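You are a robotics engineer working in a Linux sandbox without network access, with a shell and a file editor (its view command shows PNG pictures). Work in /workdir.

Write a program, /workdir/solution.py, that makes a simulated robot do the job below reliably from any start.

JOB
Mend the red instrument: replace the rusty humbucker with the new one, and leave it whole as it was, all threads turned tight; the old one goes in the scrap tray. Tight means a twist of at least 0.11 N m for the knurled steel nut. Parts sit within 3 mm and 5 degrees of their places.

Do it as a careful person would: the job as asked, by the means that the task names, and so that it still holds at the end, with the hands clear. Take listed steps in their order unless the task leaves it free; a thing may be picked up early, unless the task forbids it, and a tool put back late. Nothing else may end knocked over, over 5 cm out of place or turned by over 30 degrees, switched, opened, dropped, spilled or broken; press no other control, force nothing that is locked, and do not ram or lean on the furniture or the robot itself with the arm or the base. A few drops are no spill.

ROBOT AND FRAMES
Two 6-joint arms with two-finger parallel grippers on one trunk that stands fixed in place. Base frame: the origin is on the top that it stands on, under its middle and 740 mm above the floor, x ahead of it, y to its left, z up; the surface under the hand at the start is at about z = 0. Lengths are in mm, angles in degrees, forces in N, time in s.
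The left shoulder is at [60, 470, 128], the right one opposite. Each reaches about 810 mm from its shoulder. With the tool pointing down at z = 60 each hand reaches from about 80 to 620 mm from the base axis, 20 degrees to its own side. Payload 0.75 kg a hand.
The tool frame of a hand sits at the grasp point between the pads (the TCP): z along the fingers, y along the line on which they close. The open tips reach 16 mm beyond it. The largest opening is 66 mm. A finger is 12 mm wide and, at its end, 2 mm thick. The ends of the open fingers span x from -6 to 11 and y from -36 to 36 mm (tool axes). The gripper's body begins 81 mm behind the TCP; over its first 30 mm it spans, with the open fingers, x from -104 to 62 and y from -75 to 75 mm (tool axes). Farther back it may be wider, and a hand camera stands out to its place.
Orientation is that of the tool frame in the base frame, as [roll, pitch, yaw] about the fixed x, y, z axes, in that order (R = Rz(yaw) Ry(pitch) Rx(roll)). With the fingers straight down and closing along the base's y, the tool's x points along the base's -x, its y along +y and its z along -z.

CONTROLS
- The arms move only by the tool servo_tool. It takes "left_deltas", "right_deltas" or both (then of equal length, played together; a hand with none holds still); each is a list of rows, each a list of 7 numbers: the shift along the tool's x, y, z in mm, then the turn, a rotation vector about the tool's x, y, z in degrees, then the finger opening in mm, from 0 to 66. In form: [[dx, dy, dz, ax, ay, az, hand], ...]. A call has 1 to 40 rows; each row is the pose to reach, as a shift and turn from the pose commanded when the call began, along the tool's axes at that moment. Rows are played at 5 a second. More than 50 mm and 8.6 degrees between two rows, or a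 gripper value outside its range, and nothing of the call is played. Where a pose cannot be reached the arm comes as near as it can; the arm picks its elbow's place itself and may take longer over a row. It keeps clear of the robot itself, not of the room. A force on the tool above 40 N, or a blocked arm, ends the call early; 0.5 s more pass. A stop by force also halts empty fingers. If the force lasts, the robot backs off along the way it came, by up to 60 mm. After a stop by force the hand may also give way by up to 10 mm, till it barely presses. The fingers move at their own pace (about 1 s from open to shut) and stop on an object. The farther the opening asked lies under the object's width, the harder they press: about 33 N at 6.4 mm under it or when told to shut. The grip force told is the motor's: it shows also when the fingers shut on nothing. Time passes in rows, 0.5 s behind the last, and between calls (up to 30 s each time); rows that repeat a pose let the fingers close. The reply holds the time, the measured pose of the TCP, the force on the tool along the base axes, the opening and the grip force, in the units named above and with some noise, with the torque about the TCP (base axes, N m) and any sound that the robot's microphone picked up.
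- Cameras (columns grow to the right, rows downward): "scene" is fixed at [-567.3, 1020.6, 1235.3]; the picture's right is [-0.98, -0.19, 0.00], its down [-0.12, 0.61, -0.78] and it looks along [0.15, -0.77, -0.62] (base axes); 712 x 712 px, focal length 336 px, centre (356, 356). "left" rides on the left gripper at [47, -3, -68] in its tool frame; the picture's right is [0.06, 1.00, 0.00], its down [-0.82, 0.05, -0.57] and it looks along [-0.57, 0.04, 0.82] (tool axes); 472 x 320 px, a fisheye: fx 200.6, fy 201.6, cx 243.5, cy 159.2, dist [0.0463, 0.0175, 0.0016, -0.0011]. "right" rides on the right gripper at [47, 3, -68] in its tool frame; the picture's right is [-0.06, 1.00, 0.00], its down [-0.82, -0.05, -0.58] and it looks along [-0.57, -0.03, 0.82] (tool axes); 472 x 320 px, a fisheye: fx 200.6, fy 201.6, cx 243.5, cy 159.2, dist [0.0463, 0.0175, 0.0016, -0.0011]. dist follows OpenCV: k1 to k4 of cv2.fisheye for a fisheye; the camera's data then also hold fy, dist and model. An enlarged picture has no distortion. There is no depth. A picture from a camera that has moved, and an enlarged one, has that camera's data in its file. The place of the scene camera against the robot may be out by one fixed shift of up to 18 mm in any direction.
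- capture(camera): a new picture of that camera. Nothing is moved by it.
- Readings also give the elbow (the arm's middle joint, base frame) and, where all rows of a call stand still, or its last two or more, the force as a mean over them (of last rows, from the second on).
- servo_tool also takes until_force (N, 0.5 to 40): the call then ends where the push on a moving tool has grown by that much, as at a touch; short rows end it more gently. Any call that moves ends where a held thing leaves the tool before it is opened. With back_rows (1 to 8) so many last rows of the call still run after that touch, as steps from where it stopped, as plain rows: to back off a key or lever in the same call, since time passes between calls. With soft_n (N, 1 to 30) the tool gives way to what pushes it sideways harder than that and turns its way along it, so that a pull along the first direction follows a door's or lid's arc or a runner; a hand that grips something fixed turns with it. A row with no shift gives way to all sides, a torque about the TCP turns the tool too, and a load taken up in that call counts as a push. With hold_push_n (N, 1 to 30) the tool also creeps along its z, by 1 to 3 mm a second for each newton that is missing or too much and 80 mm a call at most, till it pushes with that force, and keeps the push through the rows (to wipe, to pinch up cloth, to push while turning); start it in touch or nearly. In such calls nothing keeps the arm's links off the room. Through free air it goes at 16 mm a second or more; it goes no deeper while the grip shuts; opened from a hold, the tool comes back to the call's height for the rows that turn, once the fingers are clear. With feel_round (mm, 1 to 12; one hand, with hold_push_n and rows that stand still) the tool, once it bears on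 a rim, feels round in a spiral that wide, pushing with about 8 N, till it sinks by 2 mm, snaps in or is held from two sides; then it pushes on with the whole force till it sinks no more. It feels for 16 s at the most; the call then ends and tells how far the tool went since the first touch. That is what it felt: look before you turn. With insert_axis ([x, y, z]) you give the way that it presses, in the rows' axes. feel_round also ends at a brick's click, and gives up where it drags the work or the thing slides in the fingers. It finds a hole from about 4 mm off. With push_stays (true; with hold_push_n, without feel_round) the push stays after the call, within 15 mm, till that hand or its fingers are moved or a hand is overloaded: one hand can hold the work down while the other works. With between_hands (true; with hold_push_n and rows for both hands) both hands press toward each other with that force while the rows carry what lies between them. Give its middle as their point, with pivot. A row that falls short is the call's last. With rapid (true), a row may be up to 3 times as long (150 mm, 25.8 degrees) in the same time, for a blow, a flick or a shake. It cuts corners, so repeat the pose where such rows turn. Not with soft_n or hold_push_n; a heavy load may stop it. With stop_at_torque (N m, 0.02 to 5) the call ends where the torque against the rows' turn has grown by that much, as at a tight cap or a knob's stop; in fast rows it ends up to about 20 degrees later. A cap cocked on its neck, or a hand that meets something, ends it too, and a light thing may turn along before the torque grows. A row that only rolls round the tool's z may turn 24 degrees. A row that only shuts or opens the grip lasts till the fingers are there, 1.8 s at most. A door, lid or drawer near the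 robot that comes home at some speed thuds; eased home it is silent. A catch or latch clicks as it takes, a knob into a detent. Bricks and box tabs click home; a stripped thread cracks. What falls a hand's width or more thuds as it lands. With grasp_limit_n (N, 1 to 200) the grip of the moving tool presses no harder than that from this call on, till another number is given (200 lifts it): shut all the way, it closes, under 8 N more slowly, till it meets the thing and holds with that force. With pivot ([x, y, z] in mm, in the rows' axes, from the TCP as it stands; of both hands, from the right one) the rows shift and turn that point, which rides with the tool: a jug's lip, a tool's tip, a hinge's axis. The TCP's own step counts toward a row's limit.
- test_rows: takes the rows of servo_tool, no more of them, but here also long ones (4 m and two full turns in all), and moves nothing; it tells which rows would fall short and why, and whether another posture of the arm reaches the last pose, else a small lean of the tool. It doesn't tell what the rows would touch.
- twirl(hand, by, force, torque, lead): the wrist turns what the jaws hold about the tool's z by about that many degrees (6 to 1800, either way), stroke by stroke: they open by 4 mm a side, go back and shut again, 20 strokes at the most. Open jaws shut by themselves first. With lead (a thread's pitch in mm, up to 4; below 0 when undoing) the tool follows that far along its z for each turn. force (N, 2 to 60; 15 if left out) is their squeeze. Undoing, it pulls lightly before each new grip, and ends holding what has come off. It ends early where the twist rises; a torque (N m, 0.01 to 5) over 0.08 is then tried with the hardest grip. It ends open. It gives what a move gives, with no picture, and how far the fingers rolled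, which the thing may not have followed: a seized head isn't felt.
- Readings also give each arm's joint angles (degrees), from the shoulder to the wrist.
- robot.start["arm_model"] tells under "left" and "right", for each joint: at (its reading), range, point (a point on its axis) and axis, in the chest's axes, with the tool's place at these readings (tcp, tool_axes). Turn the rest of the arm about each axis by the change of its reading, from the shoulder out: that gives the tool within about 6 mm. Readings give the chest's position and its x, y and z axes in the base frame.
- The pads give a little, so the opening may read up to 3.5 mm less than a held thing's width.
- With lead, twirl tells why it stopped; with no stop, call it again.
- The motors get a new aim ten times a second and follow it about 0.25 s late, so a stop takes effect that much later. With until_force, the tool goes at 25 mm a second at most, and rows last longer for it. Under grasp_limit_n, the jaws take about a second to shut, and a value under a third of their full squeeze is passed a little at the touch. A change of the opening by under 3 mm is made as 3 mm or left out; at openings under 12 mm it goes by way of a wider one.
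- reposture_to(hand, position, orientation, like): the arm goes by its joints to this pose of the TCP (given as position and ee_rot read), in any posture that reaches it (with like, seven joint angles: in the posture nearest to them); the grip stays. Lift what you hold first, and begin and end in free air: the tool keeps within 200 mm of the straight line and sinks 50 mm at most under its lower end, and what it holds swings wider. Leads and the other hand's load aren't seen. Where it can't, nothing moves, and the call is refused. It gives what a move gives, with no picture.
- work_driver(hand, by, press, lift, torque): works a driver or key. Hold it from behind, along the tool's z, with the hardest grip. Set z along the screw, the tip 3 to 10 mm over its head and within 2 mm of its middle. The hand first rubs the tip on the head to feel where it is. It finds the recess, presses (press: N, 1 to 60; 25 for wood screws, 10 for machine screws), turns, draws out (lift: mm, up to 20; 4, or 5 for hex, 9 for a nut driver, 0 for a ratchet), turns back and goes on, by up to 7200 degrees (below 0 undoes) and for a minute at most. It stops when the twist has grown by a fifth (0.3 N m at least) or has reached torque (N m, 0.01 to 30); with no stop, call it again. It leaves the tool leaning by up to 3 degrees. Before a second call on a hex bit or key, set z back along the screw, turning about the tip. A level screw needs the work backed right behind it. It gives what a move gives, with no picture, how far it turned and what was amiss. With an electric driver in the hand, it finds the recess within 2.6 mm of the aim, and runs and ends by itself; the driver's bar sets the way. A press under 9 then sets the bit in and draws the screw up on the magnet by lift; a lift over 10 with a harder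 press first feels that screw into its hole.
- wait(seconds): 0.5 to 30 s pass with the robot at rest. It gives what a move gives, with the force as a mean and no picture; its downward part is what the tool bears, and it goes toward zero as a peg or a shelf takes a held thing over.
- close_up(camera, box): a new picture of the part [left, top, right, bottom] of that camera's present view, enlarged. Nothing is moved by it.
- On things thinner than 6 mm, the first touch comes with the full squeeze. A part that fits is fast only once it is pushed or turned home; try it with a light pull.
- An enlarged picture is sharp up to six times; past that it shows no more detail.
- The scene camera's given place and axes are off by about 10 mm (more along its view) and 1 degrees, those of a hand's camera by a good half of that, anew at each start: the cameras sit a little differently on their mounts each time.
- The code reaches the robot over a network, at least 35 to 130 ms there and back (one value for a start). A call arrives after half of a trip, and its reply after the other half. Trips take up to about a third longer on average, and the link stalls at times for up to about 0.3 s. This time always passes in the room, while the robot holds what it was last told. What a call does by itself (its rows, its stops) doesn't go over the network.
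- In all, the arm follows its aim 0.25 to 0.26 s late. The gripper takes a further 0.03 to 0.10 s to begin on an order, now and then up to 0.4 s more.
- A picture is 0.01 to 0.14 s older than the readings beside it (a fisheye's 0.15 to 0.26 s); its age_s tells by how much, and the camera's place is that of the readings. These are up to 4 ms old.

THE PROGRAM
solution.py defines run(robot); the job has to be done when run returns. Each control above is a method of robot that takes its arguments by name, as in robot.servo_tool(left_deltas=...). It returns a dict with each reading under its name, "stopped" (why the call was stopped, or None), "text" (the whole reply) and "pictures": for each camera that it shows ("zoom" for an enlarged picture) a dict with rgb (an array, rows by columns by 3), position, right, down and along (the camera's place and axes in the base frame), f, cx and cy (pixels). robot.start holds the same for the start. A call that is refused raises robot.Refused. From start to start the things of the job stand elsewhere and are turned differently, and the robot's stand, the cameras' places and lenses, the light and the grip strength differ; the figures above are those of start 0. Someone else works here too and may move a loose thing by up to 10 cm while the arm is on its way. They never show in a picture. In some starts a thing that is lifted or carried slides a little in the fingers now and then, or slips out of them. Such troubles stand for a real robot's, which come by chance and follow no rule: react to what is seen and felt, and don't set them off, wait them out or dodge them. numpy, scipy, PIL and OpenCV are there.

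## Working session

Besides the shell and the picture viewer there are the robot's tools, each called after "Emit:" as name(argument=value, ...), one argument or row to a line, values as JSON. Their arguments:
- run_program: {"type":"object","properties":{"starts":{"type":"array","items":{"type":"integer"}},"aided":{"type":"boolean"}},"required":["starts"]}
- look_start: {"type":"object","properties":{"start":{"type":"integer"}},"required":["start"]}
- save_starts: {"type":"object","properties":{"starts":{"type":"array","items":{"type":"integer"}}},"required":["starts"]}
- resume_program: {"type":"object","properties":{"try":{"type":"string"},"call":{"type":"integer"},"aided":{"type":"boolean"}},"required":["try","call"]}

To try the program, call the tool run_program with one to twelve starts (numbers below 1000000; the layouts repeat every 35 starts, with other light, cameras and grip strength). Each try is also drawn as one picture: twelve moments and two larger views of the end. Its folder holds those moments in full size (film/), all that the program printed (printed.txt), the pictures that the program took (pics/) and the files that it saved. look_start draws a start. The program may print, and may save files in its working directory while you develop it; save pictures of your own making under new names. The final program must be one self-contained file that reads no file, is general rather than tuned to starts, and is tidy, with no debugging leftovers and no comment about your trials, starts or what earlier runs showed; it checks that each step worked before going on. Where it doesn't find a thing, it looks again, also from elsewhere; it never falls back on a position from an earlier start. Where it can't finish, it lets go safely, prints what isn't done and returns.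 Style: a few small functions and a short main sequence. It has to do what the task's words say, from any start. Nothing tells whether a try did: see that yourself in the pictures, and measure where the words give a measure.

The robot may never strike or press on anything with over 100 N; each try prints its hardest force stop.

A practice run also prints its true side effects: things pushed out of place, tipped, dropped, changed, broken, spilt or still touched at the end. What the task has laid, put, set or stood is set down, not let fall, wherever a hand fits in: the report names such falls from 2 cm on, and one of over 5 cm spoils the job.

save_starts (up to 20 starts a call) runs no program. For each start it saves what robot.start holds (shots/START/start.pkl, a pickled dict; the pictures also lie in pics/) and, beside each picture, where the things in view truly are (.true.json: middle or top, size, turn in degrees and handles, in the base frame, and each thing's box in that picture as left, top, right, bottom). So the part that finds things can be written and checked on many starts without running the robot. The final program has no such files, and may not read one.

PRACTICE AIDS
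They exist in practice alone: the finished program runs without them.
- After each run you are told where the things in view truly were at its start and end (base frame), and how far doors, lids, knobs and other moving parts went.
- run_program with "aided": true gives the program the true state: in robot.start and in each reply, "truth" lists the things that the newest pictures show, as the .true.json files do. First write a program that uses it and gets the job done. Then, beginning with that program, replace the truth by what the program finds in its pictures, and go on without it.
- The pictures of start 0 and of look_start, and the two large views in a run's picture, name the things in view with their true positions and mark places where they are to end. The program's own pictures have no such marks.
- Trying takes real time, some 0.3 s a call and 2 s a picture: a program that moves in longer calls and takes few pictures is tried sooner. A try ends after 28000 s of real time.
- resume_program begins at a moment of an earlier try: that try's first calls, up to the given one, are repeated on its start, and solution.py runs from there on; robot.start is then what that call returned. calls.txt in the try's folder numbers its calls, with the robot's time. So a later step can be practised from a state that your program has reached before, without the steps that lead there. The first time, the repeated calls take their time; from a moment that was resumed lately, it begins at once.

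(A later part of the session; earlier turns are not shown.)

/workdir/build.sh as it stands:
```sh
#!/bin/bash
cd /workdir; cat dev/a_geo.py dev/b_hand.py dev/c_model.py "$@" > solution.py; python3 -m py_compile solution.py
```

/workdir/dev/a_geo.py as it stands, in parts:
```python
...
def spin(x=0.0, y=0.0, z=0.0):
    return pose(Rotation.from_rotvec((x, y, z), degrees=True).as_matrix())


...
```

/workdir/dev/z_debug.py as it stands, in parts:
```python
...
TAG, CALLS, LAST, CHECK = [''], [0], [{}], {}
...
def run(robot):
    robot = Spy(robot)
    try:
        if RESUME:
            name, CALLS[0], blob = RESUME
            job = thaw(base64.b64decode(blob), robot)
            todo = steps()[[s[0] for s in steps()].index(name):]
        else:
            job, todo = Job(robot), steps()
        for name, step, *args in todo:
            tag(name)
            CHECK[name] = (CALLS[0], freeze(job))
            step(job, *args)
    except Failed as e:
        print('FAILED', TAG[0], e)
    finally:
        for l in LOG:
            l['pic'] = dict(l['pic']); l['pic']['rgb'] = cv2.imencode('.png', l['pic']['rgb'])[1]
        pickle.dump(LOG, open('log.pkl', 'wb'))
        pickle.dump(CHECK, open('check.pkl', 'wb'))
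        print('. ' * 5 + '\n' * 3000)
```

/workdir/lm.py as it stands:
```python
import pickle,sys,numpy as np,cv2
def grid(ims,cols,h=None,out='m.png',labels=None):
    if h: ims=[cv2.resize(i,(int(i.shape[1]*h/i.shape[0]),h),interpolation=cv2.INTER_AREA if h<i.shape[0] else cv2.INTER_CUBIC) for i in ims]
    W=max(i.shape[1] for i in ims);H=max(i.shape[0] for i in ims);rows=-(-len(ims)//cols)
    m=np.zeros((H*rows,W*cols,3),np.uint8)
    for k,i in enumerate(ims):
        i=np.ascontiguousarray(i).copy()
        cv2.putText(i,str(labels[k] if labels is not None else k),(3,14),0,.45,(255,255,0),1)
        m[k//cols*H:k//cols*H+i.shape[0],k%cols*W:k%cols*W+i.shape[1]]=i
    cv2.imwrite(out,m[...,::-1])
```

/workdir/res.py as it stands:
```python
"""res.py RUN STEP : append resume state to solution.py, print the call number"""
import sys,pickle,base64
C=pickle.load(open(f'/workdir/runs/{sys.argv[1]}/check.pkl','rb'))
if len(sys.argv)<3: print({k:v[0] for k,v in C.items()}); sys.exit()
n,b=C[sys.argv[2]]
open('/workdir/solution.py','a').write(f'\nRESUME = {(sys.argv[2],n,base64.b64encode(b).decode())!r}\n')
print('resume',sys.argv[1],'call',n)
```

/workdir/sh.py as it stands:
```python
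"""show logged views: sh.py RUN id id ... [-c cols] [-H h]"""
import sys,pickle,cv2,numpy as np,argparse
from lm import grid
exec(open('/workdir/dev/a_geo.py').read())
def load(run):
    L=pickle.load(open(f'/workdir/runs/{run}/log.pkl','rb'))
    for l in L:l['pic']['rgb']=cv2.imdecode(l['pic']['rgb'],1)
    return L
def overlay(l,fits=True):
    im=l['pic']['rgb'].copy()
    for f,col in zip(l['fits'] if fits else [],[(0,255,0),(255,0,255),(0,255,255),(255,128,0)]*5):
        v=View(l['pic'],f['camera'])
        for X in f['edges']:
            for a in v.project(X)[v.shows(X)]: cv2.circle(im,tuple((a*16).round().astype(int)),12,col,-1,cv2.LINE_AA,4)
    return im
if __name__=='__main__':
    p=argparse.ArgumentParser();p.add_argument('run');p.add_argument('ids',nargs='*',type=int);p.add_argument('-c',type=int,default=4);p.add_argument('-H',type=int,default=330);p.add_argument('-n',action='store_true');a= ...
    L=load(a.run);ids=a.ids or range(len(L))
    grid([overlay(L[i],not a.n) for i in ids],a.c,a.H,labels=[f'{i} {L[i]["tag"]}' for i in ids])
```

```bash
cd /workdir; awk '/== nut0/,/== nut1/' runs/025_start3/printed.txt | cut -c1-170 | grep -v '^$' | tail -48;  grep FAILED runs/025_start3/printed.txt
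```

```text
== nut0 call 82
  l move [277.  65. 116.] miss [ 1.1 -0.2  1.4] [-0.  -0.1  0.3] F [-3.2, 6.7, -1.5] gap 27.9 c83 
   fit plate_model #[17] share 1.00 d [0.81 1.02 0.37] [ 0.13  0.13 -0.29]
  l move [277.  65.  86.] miss [-0.6  1.4  0.4] [-0.3 -0.3  0.1] F [0.1, -1.6, 2.7] gap 27.9 c85 
  l move [276.9  64.9  86. ] miss [-0.2 -0.4  2.4] [-0.3 -0.2 -0. ] F [4.5, -8.4, 0.4] gap 27.9 c86 
   fit plate_model #[18] share 1.00 d [-0.3   0.24 -0.48] [ 0.02  0.08 -0.38]
  l move [277.  65.  72.] miss [-0.3 -0.5  0.5] [-0.   0.1 -0.1] F [0.6, -0.9, 2.7] gap 27.9 c89 
. . . . . 
Traceback (most recent call last):
  File "solution.py", line 607, in run
    step(job, *args)
    ~~~~^^^^^^^^^^^^
  File "solution.py", line 501, in nut
    L.roll(-165)
    ~~~~~~^^^^^^
  File "solution.py", line 395, in roll
    self.play([start @ shift(z=-rise * k / n) @ spin(z=by * k / n) for k in range(1, n + 1)], **options)
    ~~~~~~~~~^^^^^^^^^^^^^^^^^^^^^^^^^^^^^^^^^^^^^^^^^^^^^^^^^^^^^^^^^^^^^^^^^^^^^^^^^^^^^^^^^^^^^^^^^^^
  File "solution.py", line 556, in rows
    _rows(self, *a, **k); out = self.reply
    ~~~~~^^^^^^^^^^^^^^^
  File "solution.py", line 310, in play
    self.note(self.robot.servo_tool(**{f"{self.side}_deltas": np.array(rows).tolist()}, **options))
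              ~~~~~~~~~~~~~~~~~~~~~^^^^^^^^^^^^^^^^^^^^^^^^^^^^^^^^^^^^^^^^^^^^^^^^^^^^^^^^^^^^^^^
  File "solution.py", line 577, in g
    LAST[0] = f(**k)
              ~^^^^^
Refused: row 1 steps farther than a row can; nothing moved
```

```bash
cd /workdir && python3 - <<'EOF'
p='dev/b_hand.py';s=open(p).read()
s=s.replace("spin(z=by * k / n) for k in range(1, n + 1)]","spin(z=by * k / n) for k in range(n + 1)]")
open(p,'w').write(s)
p='dev/z_debug.py';s=open(p).read()
s=s.replace("""        print('FAILED', TAG[0], e)
""","""        print('FAILED', TAG[0], e)
    except Exception:
        import traceback; print('FAILED CRASH', TAG[0], traceback.format_exc())
""")
open(p,'w').write(s)
EOF
./build.sh dev/t3.py dev/z_debug.py; python3 res.py 025_start3 nut0
```

```text
resume 025_start3 call 82
```

Emit:
resume_program(
  try="025_start3",
  call=82,
  aided=true,
)

```text
start 3: the program ran to its end; ended at 396 s after 212 calls; force stops 0; side effects: none; picture: runs/026_start3/film.png
truly, at the start (base frame, mm): new humbucker middle [237.0, -276.0, 14.0], turned 84.0 degrees; scratch plate middle [349.0, 17.0, 58.0], turned -90.0 degrees; knurled steel nut middle [277.0, 65.0, 56.0], turned -90.0 degrees; knurled steel nut middle [270.0, 15.0, 56.0], turned -90.0 degrees; knurled steel nut middle [266.0, -33.0, 56.0], turned -90.0 degrees; dome knob middle [277.0, 65.0, 71.0], turned -90.0 degrees; dome knob middle [270.0, 15.0, 71.0], turned -90.0 degrees; rusty humbucker middle [366.0, -13.0, 50.0], turned -90.0 degrees; scrap tray top [375.0, -360.0, 4.0], turned -89.0 degrees; scrap tray middle [375.0, -360.0, 15.0], turned -89.0 degrees; leaflet middle [620.0, -174.0, 133.0], turned -87.0 degrees; bass tuner middle [202.0, 325.0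, 28.0], turned -92.0 degrees
truly, at the end (base frame, mm): new humbucker middle [237.0, -276.0, 14.0], turned 84.0 degrees; scratch plate middle [349.0, 17.0, 58.0], turned -90.0 degrees; knurled steel nut middle [190.0, 131.0, 4.0], turned -67.0 degrees; knurled steel nut middle [225.0, 164.0, 4.0], turned -67.0 degrees; knurled steel nut middle [260.0, 183.0, 4.0], turned -68.0 degrees; dome knob middle [190.0, 199.0, 9.0], turned -88.0 degrees; dome knob middle [301.0, 182.0, 9.0], turned -88.0 degrees; rusty humbucker middle [366.0, -13.0, 50.0], turned -90.0 degrees; scrap tray top [375.0, -360.0, 4.0], turned -89.0 degrees; scrap tray middle [375.0, -360.0, 15.0], turned -89.0 degrees; leaflet middle [620.0, -174.0, 133.0], turned -87.0 degrees; bass tuner middle [202.0, 325.0, 28.0], turned -92.0 degrees; folded teal t-shirt middle [324.0, -648.0, 31.0], turned -89.0 degrees; folded teal t-shirt middle [327.0, -644.0, 10.0], turned -91.0 degrees
```

```bash
cd /workdir; awk '/== nut0/,/== nut1/' runs/026_start3/printed.txt | cut -c1-170 | grep -v '^$' | tail -42;  grep -A12 FAILED runs/026_start3/printed.txt
```

```text
  l grip at [276.5  65.3  71.4] j6 -164.9 F [-0.3, 0.9, 1.6] T [-0.08, 0.06, -0.04] gap 16.0 c96 
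  l roll at [276.5  65.2  71.9] j6 164.6 F [-0.8, 1.3, -0.4] T [-0.17, -0.01, -0.03] gap 15.6 c97 
  l grip at [276.5  65.1  72. ] j6 164.9 F [-0.4, 0.0, 0.6] T [0.04, -0.03, -0.04] gap 27.9 c98 
  l roll at [276.5  65.2  72.4] j6 -164.8 F [-0.1, 0.9, -1.0] T [-0.02, -0.01, -0.05] gap 27.9 c99 
  l grip at [276.6  65.2  72.4] j6 -164.9 F [-0.5, 0.6, 0.5] T [-0.06, -0.05, -0.01] gap 16.0 c100 
  l roll at [276.7  65.3  72.8] j6 164.5 F [-0.4, 2.3, -1.3] T [-0.2, -0.1, -0.04] gap 16.0 c101 
  l grip at [276.7  65.2  72.9] j6 164.7 F [-0.8, 1.3, -0.7] T [-0.12, -0.06, -0.04] gap 27.9 c102 
  l roll at [276.6  65.7  72.8] j6 -164.4 F [0.4, -0.4, -0.3] T [0.05, 0.02, 0.01] gap 27.9 c103 
  l grip at [276.3  65.5  72.8] j6 -164.8 F [-1.7, 0.6, 0.0] T [-0.11, -0.09, -0.03] gap 16.0 c104 
  l roll at [276.5  65.7  73.5] j6 164.6 F [0.3, 2.9, 0.8] T [-0.22, -0.11, -0.05] gap 16.0 c105 
  l grip at [276.5  65.8  73.5] j6 164.9 F [-0.1, 1.6, -0.5] T [-0.11, -0.08, -0.03] gap 27.9 c106 
  l roll at [276.1  65.6  73.6] j6 -164.6 F [0.7, -2.0, -0.3] T [0.07, 0.11, 0.05] gap 27.9 c107 
  l grip at [276.2  65.6  73.6] j6 -165.0 F [-0.5, 1.4, -0.1] T [-0.16, -0.07, -0.06] gap 16.0 c108 
  l roll at [276.7  65.3  74.3] j6 164.2 F [0.8, -0.7, 2.2] T [-0.1, -0.15, -0.04] gap 16.0 c109 
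  l grip at [276.6  65.3  74.3] j6 164.4 F [1.0, -1.4, 0.6] T [-0.04, -0.05, -0.01] gap 27.9 c110 
  l roll at [275.9  66.   74.2] j6 -164.6 F [-0.2, -1.5, 0.4] T [0.12, 0.1, 0.04] gap 27.9 c111 
  l move [277.   65.   74.5] miss [ 0.2 -0.8  0.2] [0. 0. 0.] F [4.2, -7.6, -0.8] gap 27.9 c112 
  l grip at [276.3  65.6  74.3] j6 -164.1 F [3.5, -6.1, 2.6] T [0.19, 0.17, -0.01] gap 16.0 c113 
  l roll at [276.5  65.   75.2] j6 164.2 F [0.0, -2.1, -1.7] T [-0.21, -0.04, -0.05] gap 16.0 c114 
  l grip at [276.3  65.5  75.3] j6 164.5 F [-0.3, 0.1, -0.8] T [-0.13, -0.14, 0.01] gap 27.9 c115 
  l roll at [276.2  65.8  75.3] j6 -164.4 F [1.1, -2.3, 0.1] T [0.02, 0.04, -0.01] gap 27.9 c116 
  l grip at [275.8  66.1  75.3] j6 -164.8 F [1.5, -3.1, 0.5] T [0.22, -0.04, 0.02] gap 16.0 c117 
  l roll at [276.4  66.4  76.1] j6 164.6 F [-0.5, 1.5, 0.4] T [-0.12, -0.13, -0.01] gap 16.0 c118 
  l move [276.4  66.4  85.1] miss [ 0.8 -0.9  0.9] [-0.3 -0.2 -0.2] F [0.2, 0.1, -4.5] gap 16.0 c119 
  l move [275.6  67.3 104.2] miss [-0.2 -0.1  0.7] [0. 0. 0.] F [-0.2, -0.1, -4.4] gap 16.0 c120 
  l roll at [275.7  67.3 104.4] j6 61.1 F [0.0, 0.0, -1.2] T [-0.05, 0.01, 0.0] gap 16.0 c121 
[([275.0, 67.0, 90.0], -67.0, 1, [86.0, 94.0])]
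   fit plate_model #[5] share 0.91 d [0.17 0.23 0.32] [-0.05 -0.06  0.11]
  l move [190. 130. 116.] miss [ 1.   0.1 -1.8] [ 0.4 -0.   0.2] F [2.3, -5.8, 0.8] gap 16.0 c125 
  l move [190. 130.  36.] miss [ 1.2 -1.1  0.2] [ 0.1 -0.1 -0.1] F [-0.3, -0.8, 2.7] gap 16.0 c126 
  l move [190. 130.  28.] miss [ 0.5 -0.3  0.2] [ 0.1 -0.1 -0.1] F [0.3, -1.2, 3.0] gap 16.0 c127 
  l move [190. 130.  26.] miss [ 0.8 -1.1  0.7] [-0.2 -0.2 -0.1] F [-0.9, 0.9, 1.5] gap 16.0 c128 
  l move [190. 130.  24.] miss [ 0.6 -0.2  0.6] [-0.2 -0.2 -0.1] F [-0.2, 1.3, 1.1] gap 16.0 c129 
  l move [190. 130.  22.] miss [ 0.2  0.5 -1.3] [ 0.  -0.2 -0.1] F [0.3, -1.4, 0.8] gap 16.0 c130 
  l move [190. 130.  20.] miss [ 0.4 -0.1  1.3] [-0.3  0.1 -0.1] F [0.3, 0.1, 2.4] gap 16.0 c131 
  l move [190. 130.  18.] miss [ 0.3 -0.1 -0.5] [-0.2 -0.1 -0.1] F [0.3, -1.7, 6.7] gap 16.0 c132 
  l move [190. 130.  16.] miss [ 0.2 -0.  -2.3] [ 0.  -0.  -0.3] F [-1.3, 1.9, 16.2] gap 16.0 c133 
  l move [190. 130.  14.] miss [ 0.2 -0.  -4.3] [ 0.  -0.  -0.1] F [-2.4, 5.9, 18.2] gap 16.0 c134 
  l grip at [190.4 133.6  15.9] j6 69.3 F [-0.4, 2.3, 3.1] T [0.09, 0.12, -0.03] gap 31.3 c136 
  l move [190. 130.  46.] miss [ 0.1  1.  -0.5] [ 0.2 -0.1 -0.1] F [0.1, -0.4, -3.5] gap 32.0 c137 
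  l move [190. 130. 116.] miss [ 0.2 -0.6 -0.9] [-0.2 -0.  -0.1] F [1.0, 0.4, -3.9] gap 32.0 c139 
== nut1 call 139
```

```bash
cd /workdir && python3 -c "
exec(open('sh.py').read().split('if __name__')[0])
L=load('026_start3')
print([(i,l['tag']) for i,l in enumerate(L)])
"; python3 sh.py 026_start3 4 6 7 8 27 28 29 30 31 33 43 45 -c 4 -H 400 -n
```

```text
[(0, 'nut0'), (1, 'nut0'), (2, 'nut0'), (3, 'nut0'), (4, 'nut0'), (5, 'nut0'), (6, 'nut0'), (7, 'nut0'), (8, 'nut0'), (9, 'nut1'), (10, 'nut1'), (11, 'nut1'), (12, 'nut1'), (13, 'nut1'), (14, 'nut1'), (15, 'nut1'), (16, 'nut1'), (17, 'nut1'), (18, 'nut2'), (19, 'nut2'), (20, 'nut2'), (21, 'nut2'), (22, 'nut2'), (23, 'nut2'), (24, 'nut2'), (25, 'nut2'), (26, 'nut2'), (27, 'survey'), (28, 'survey'), (29, 'survey'), (30, 'survey'), (31, 'survey'), (32, 'survey'), (33, 'survey'), (34, 'survey'), (35, 'survey'), (36, 'survey'), (37, 'survey'), (38, 'survey'), (39, 'survey'), (40, 'survey'), (41, 'survey'), (42, 'survey'), (43, 'survey'), (44, 'survey'), (45, 'survey'), (46, 'survey')]
```

View /workdir/m.png

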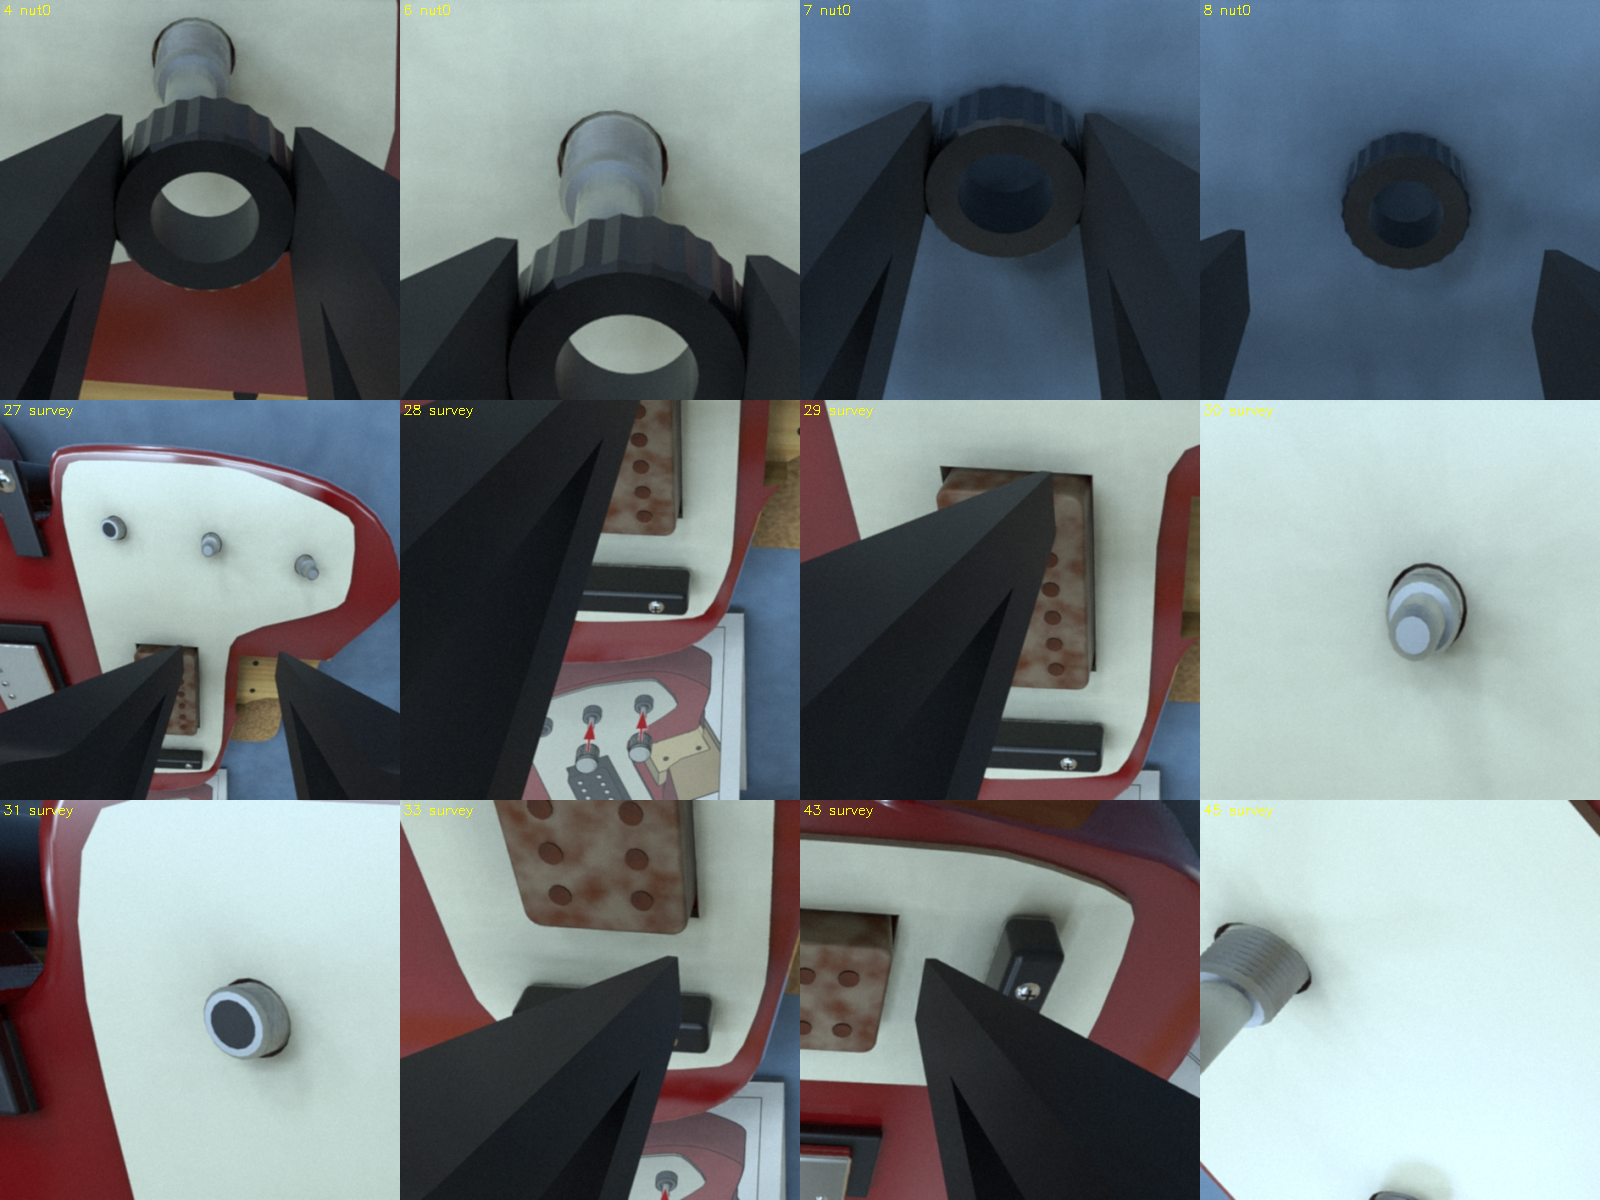

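```bash
cd /workdir && ls && cat dev/a_geo.py
```

```text
__pycache__
b1.py
b2.py
b3.py
b4.py
b5.py
ba1.pkl
ba2.pkl
ba3.pkl
build.sh
dev
f1.pkl
f1.py
f1init.pkl
fitlib.py
geo.py
j1.py
j2.py
j3.py
k1.py
k2.py
k3.py
k4.py
lay.py
lm.py
m.png
m2.png
mont.py
pics
pl.py
r1.pkl
r1.py
res.py
runs
sh.py
shots
solution.py
start0
top.py
"""Replace the rusty humbucker of the red guitar body with the new one.

The arms' readings are off by millimetres and degrees, so every fine step is
aimed by fitting known outlines (fingers, plate, body, parts) to hand-camera
pictures. Poses are 4x4 matrices; lengths are mm and angles degrees.
"""
import cv2
import numpy as np
from numpy.linalg import inv, norm
from scipy.ndimage import gaussian_filter1d
from scipy.spatial.transform import Rotation


class Failed(Exception):
    """A step that could not be completed."""


# ---------------------------------------------------------------- geometry

def pose(R=np.eye(3), p=(0, 0, 0)):
    M = np.eye(4)
    M[:3, :3], M[:3, 3] = R, p
    return M


def shift(x=0.0, y=0.0, z=0.0):
    return pose(p=(x, y, z))


def spin(x=0.0, y=0.0, z=0.0):
    return pose(Rotation.from_rotvec((x, y, z), degrees=True).as_matrix())


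def rotvec(M):
    return Rotation.from_matrix(M[:3, :3]).as_rotvec(degrees=True)


def apply(M, X):
    return np.asarray(X, float) @ M[:3, :3].T + M[:3, 3]


def unit(v):
    return v / (norm(v, axis=-1, keepdims=True) + 1e-12)


def nudge(x, pivot):
    """The motion that turns by x[3:] about pivot and then shifts by x[:3]."""
    return shift(*(pivot + x[:3])) @ spin(*x[3:]) @ shift(*-pivot)


def offset(A, B):
    """Shift and turn, along the common frame's axes, that lead from pose A to pose B."""
    return np.r_[B[:3, 3] - A[:3, 3], rotvec(B @ inv(A))]


def moved(A, x):
    return nudge(np.asarray(x, float), A[:3, 3]) @ A


def heading(M):
    return np.degrees(np.arctan2(M[1, 1], M[0, 1])) - 90


def wrap(angle, period=360):
    return (angle + period / 2) % period - period / 2


def ramp(v, zero, one):
    return np.clip((v - zero) / (one - zero), 0, 1)


def down(point, yaw=0.0):
    """Tool pose with the fingers straight down; at yaw 0 the camera looks along +x."""
    return shift(*point) @ spin(z=yaw) @ spin(y=180)


# ---------------------------------------------------------------- fitting outlines to pictures

def camera_pose(pic):
    axes = np.c_[pic["right"], pic["down"], pic["along"]]
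    return pose(Rotation.from_matrix(axes).as_matrix(), pic["position"])


def pixels(lens, v):
    """Where points, given in the camera's frame, lie in its picture."""
    if "dist" not in lens:
        return v[..., :2] / np.maximum(v[..., 2:], 1) * lens["f"] + (lens["cx"], lens["cy"])
    angle = np.arctan2(norm(v[..., :2], axis=-1), v[..., 2])[..., None]
    bent = angle * np.polyval([*lens["dist"][::-1], 1], angle ** 2)
    return unit(v[..., :2]) * bent * (lens["f"], lens["fy"]) + (lens["cx"], lens["cy"])


class View:
    """A picture with the pose of its camera and a mask of what the hand hides."""

    def __init__(self, pic, camera):
        self.lens, self.camera = pic, camera
        self.rgb = pic["rgb"].astype(np.float32)
        self.hidden = np.zeros(self.rgb.shape[:2], np.uint8)

    def project(self, X):
        return pixels(self.lens, apply(inv(self.camera), X))

    def hide(self, X, margin=4):
        hull = cv2.convexHull(self.project(X).clip(-9999, 9999).astype(np.int32))
        cv2.fillConvexPoly(self.hidden, hull, 1)
        cv2.polylines(self.hidden, [hull], True, 1, 2 * margin)

    def shows(self, X):
        uv = self.project(X)
        inside = ((uv > 3) & (uv < np.array(self.hidden.shape[::-1]) - 4)).all(-1)
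        inside &= apply(inv(self.camera), X)[..., 2] > 20
        u, v = np.moveaxis(np.where(inside[..., None], uv, 0).astype(int), -1, 0)
        return inside & (self.hidden[v, u] == 0)

    def colours(self, X):
        """Colours at a 2-D array of points; black where they are not shown."""
        rgb = cv2.remap(self.rgb, self.project(X).astype(np.float32), None, cv2.INTER_LINEAR)
        return rgb * self.shows(X)[..., None]


def colour_steps(rgb, uv, normal, reach, tone):
    """Offsets and weights of the four likeliest edges along each normal."""
    step = 0.5 if reach < 10 else 1.0
    s = np.arange(-reach - 4, reach + 4.01, step)
    line = (uv[:, None] + normal[:, None] * s[:, None]).astype(np.float32)
    side = (normal[:, None, ::-1] * (1, -1)).astype(np.float32)
    profile = sum(cv2.remap(rgb, line + k * side, None, cv2.INTER_LINEAR, borderMode=cv2.BORDER_REPLICATE)
                  for k in (-1, 0, 1)) / 3
    slope = norm(gaussian_filter1d(profile, 0.8 / step, axis=1, order=1), axis=2) / step
    m = int(3 / step)
    a, b, c = slope[:, m - 1:-m - 1], slope[:, m:-m], slope[:, m + 1:1 - m]
    weight = ((b > a) & (b >= c)) * ramp(b, 2, 8) * tone(profile[:, :-2 * m], profile[:, 2 * m:])
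    place = s[m:-m] + step * np.clip(0.5 * (a - c) / np.minimum(a - 2 * b + c, -1e-6), -0.5, 0.5)
    best = np.argsort(-weight * (1 + b / 200), 1)[:, :4]
    return np.take_along_axis(place, best, 1), np.take_along_axis(weight, best, 1)


def measure(views, model, M, pivot, reach):
    """Edges near the model's outline, and how they move with the model's pose."""
    found = [(np.zeros((0, 6)), np.zeros((0, 4)), np.zeros((0, 4)))]
    for view in views:
        for X, along, tone in model(apply(inv(M), view.camera[:3, 3]), view):
            X, along = apply(M, X), along @ M[:3, :3].T
            shown = view.shows(X)
            if not shown.any():
                continue
            X, along = X[shown], along[shown]
            v, uv = apply(inv(view.camera), X), view.project(X)
            normal = unit(view.project(X + 0.05 * along) - uv)[:, ::-1] * (-1, 1)
            g = np.c_[normal, -(normal * v[:, :2]).sum(1) / v[:, 2]] * view.lens["f"] / v[:, 2:]
            g = g @ view.camera[:3, :3].T
            found.append((np.c_[g, np.radians(np.cross(X - pivot, g))],
                          *colour_steps(view.rgb, uv, normal, reach, tone)))
    return [np.concatenate(part) for part in zip(*found)]


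def fit(views, model, M, pivot, sigma, reach):
    """Adjust the model's pose M until its outline lies on the pictures' edges.

    model(eye, view) lists edges as (points, directions, tone), with the inside
    on their left; sigma is the doubt about M (shift, turn about pivot) and reach
    the first search range in pixels. Returns the pose and the share of the
    visible outline that was matched.
    """
    pivot, total = np.asarray(pivot, float), np.zeros(6)
    prior = np.diag(1 / np.square(sigma))
    rng = np.random.default_rng(0)
    for reach in [r for r in (80, 50, 25, 12, 5) if r <= reach] + [2]:
        J, place, weight = measure(views, model, nudge(total, pivot) @ M, pivot + total[:3], reach)
        if len(J) < 20:
            return M, 0.0
        spread = inv(prior + J.T @ J / len(J) / (reach / 4) ** 2)
        x = rng.multivariate_normal(np.zeros(6), spread, 40 if reach > 2 else 1)
        x[0] = 0
        for width in np.geomspace(reach / 4, max(reach / 10, 0.4), 10):
            miss = place - (x @ J.T)[..., None]
            share = weight * np.exp(-0.5 * (miss / width) ** 2)
            support = share.sum(2) + 0.05
            share /= support[..., None] * (3 * width) ** 2
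            pull = (share * miss).sum(2) @ J - (total + x) @ prior
            x += np.linalg.solve((J.T * share.sum(2)[:, None]) @ J + prior, pull[..., None])[..., 0]
        best = np.argmax(np.log(support).sum(1) / 9 - 0.5 * ((total + x) ** 2 @ prior).sum(1))
        total += x[best]
    return nudge(total, pivot) @ M, ((abs(miss[best]) < 1.2) & (weight > 0.2)).any(1).mean()


def polyline(P, spacing, closed=True, trim=0.0):
    """Sample points and directions along a line through the points P."""
    P = np.asarray(P, float)
    X, along = [], []
    for a, b in zip(P, np.roll(P, -1, 0) if closed else P[1:]):
        d, length = unit(b - a), norm(b - a) - 2 * trim
        n = max(round(length / spacing), 1)
        X += [a + d * (trim + length * (k + 0.5) / n) for k in range(n)]
        along += [d] * n
    return np.array(X), np.array(along)


def at_height(P, z):
    return np.c_[P, np.full(len(P), z)]


def circle(centre, radius, n=36):
    a = np.linspace(0, 2 * np.pi, n, endpoint=False)
    return centre + radius * np.c_[np.cos(a), np.sin(a), 0 * a], np.c_[-np.sin(a), np.cos(a), 0 * a]


# Tones: how well the colours inside and outside of an edge suit it.

def dark_tone(a, b):
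    return ramp(a.max(-1), 95, 65) * ramp(b.max(-1) - a.max(-1), 8, 30)


def creamy(c):
    r, g, b = np.moveaxis(c + 1, -1, 0)
    return ramp(g / r, 0.8, 0.88) * ramp(g, 60, 90) * ramp(g / b, 0.9, 0.96)


def reddish(c):
    return ramp(c[..., 0] / (c[..., 1:].max(-1) + 8), 1.25, 1.7)


def cream_tone(a, b):
    return creamy(a) * (0.3 + 0.7 * ramp(a[..., 1] - b[..., 1], 10, 40))
```

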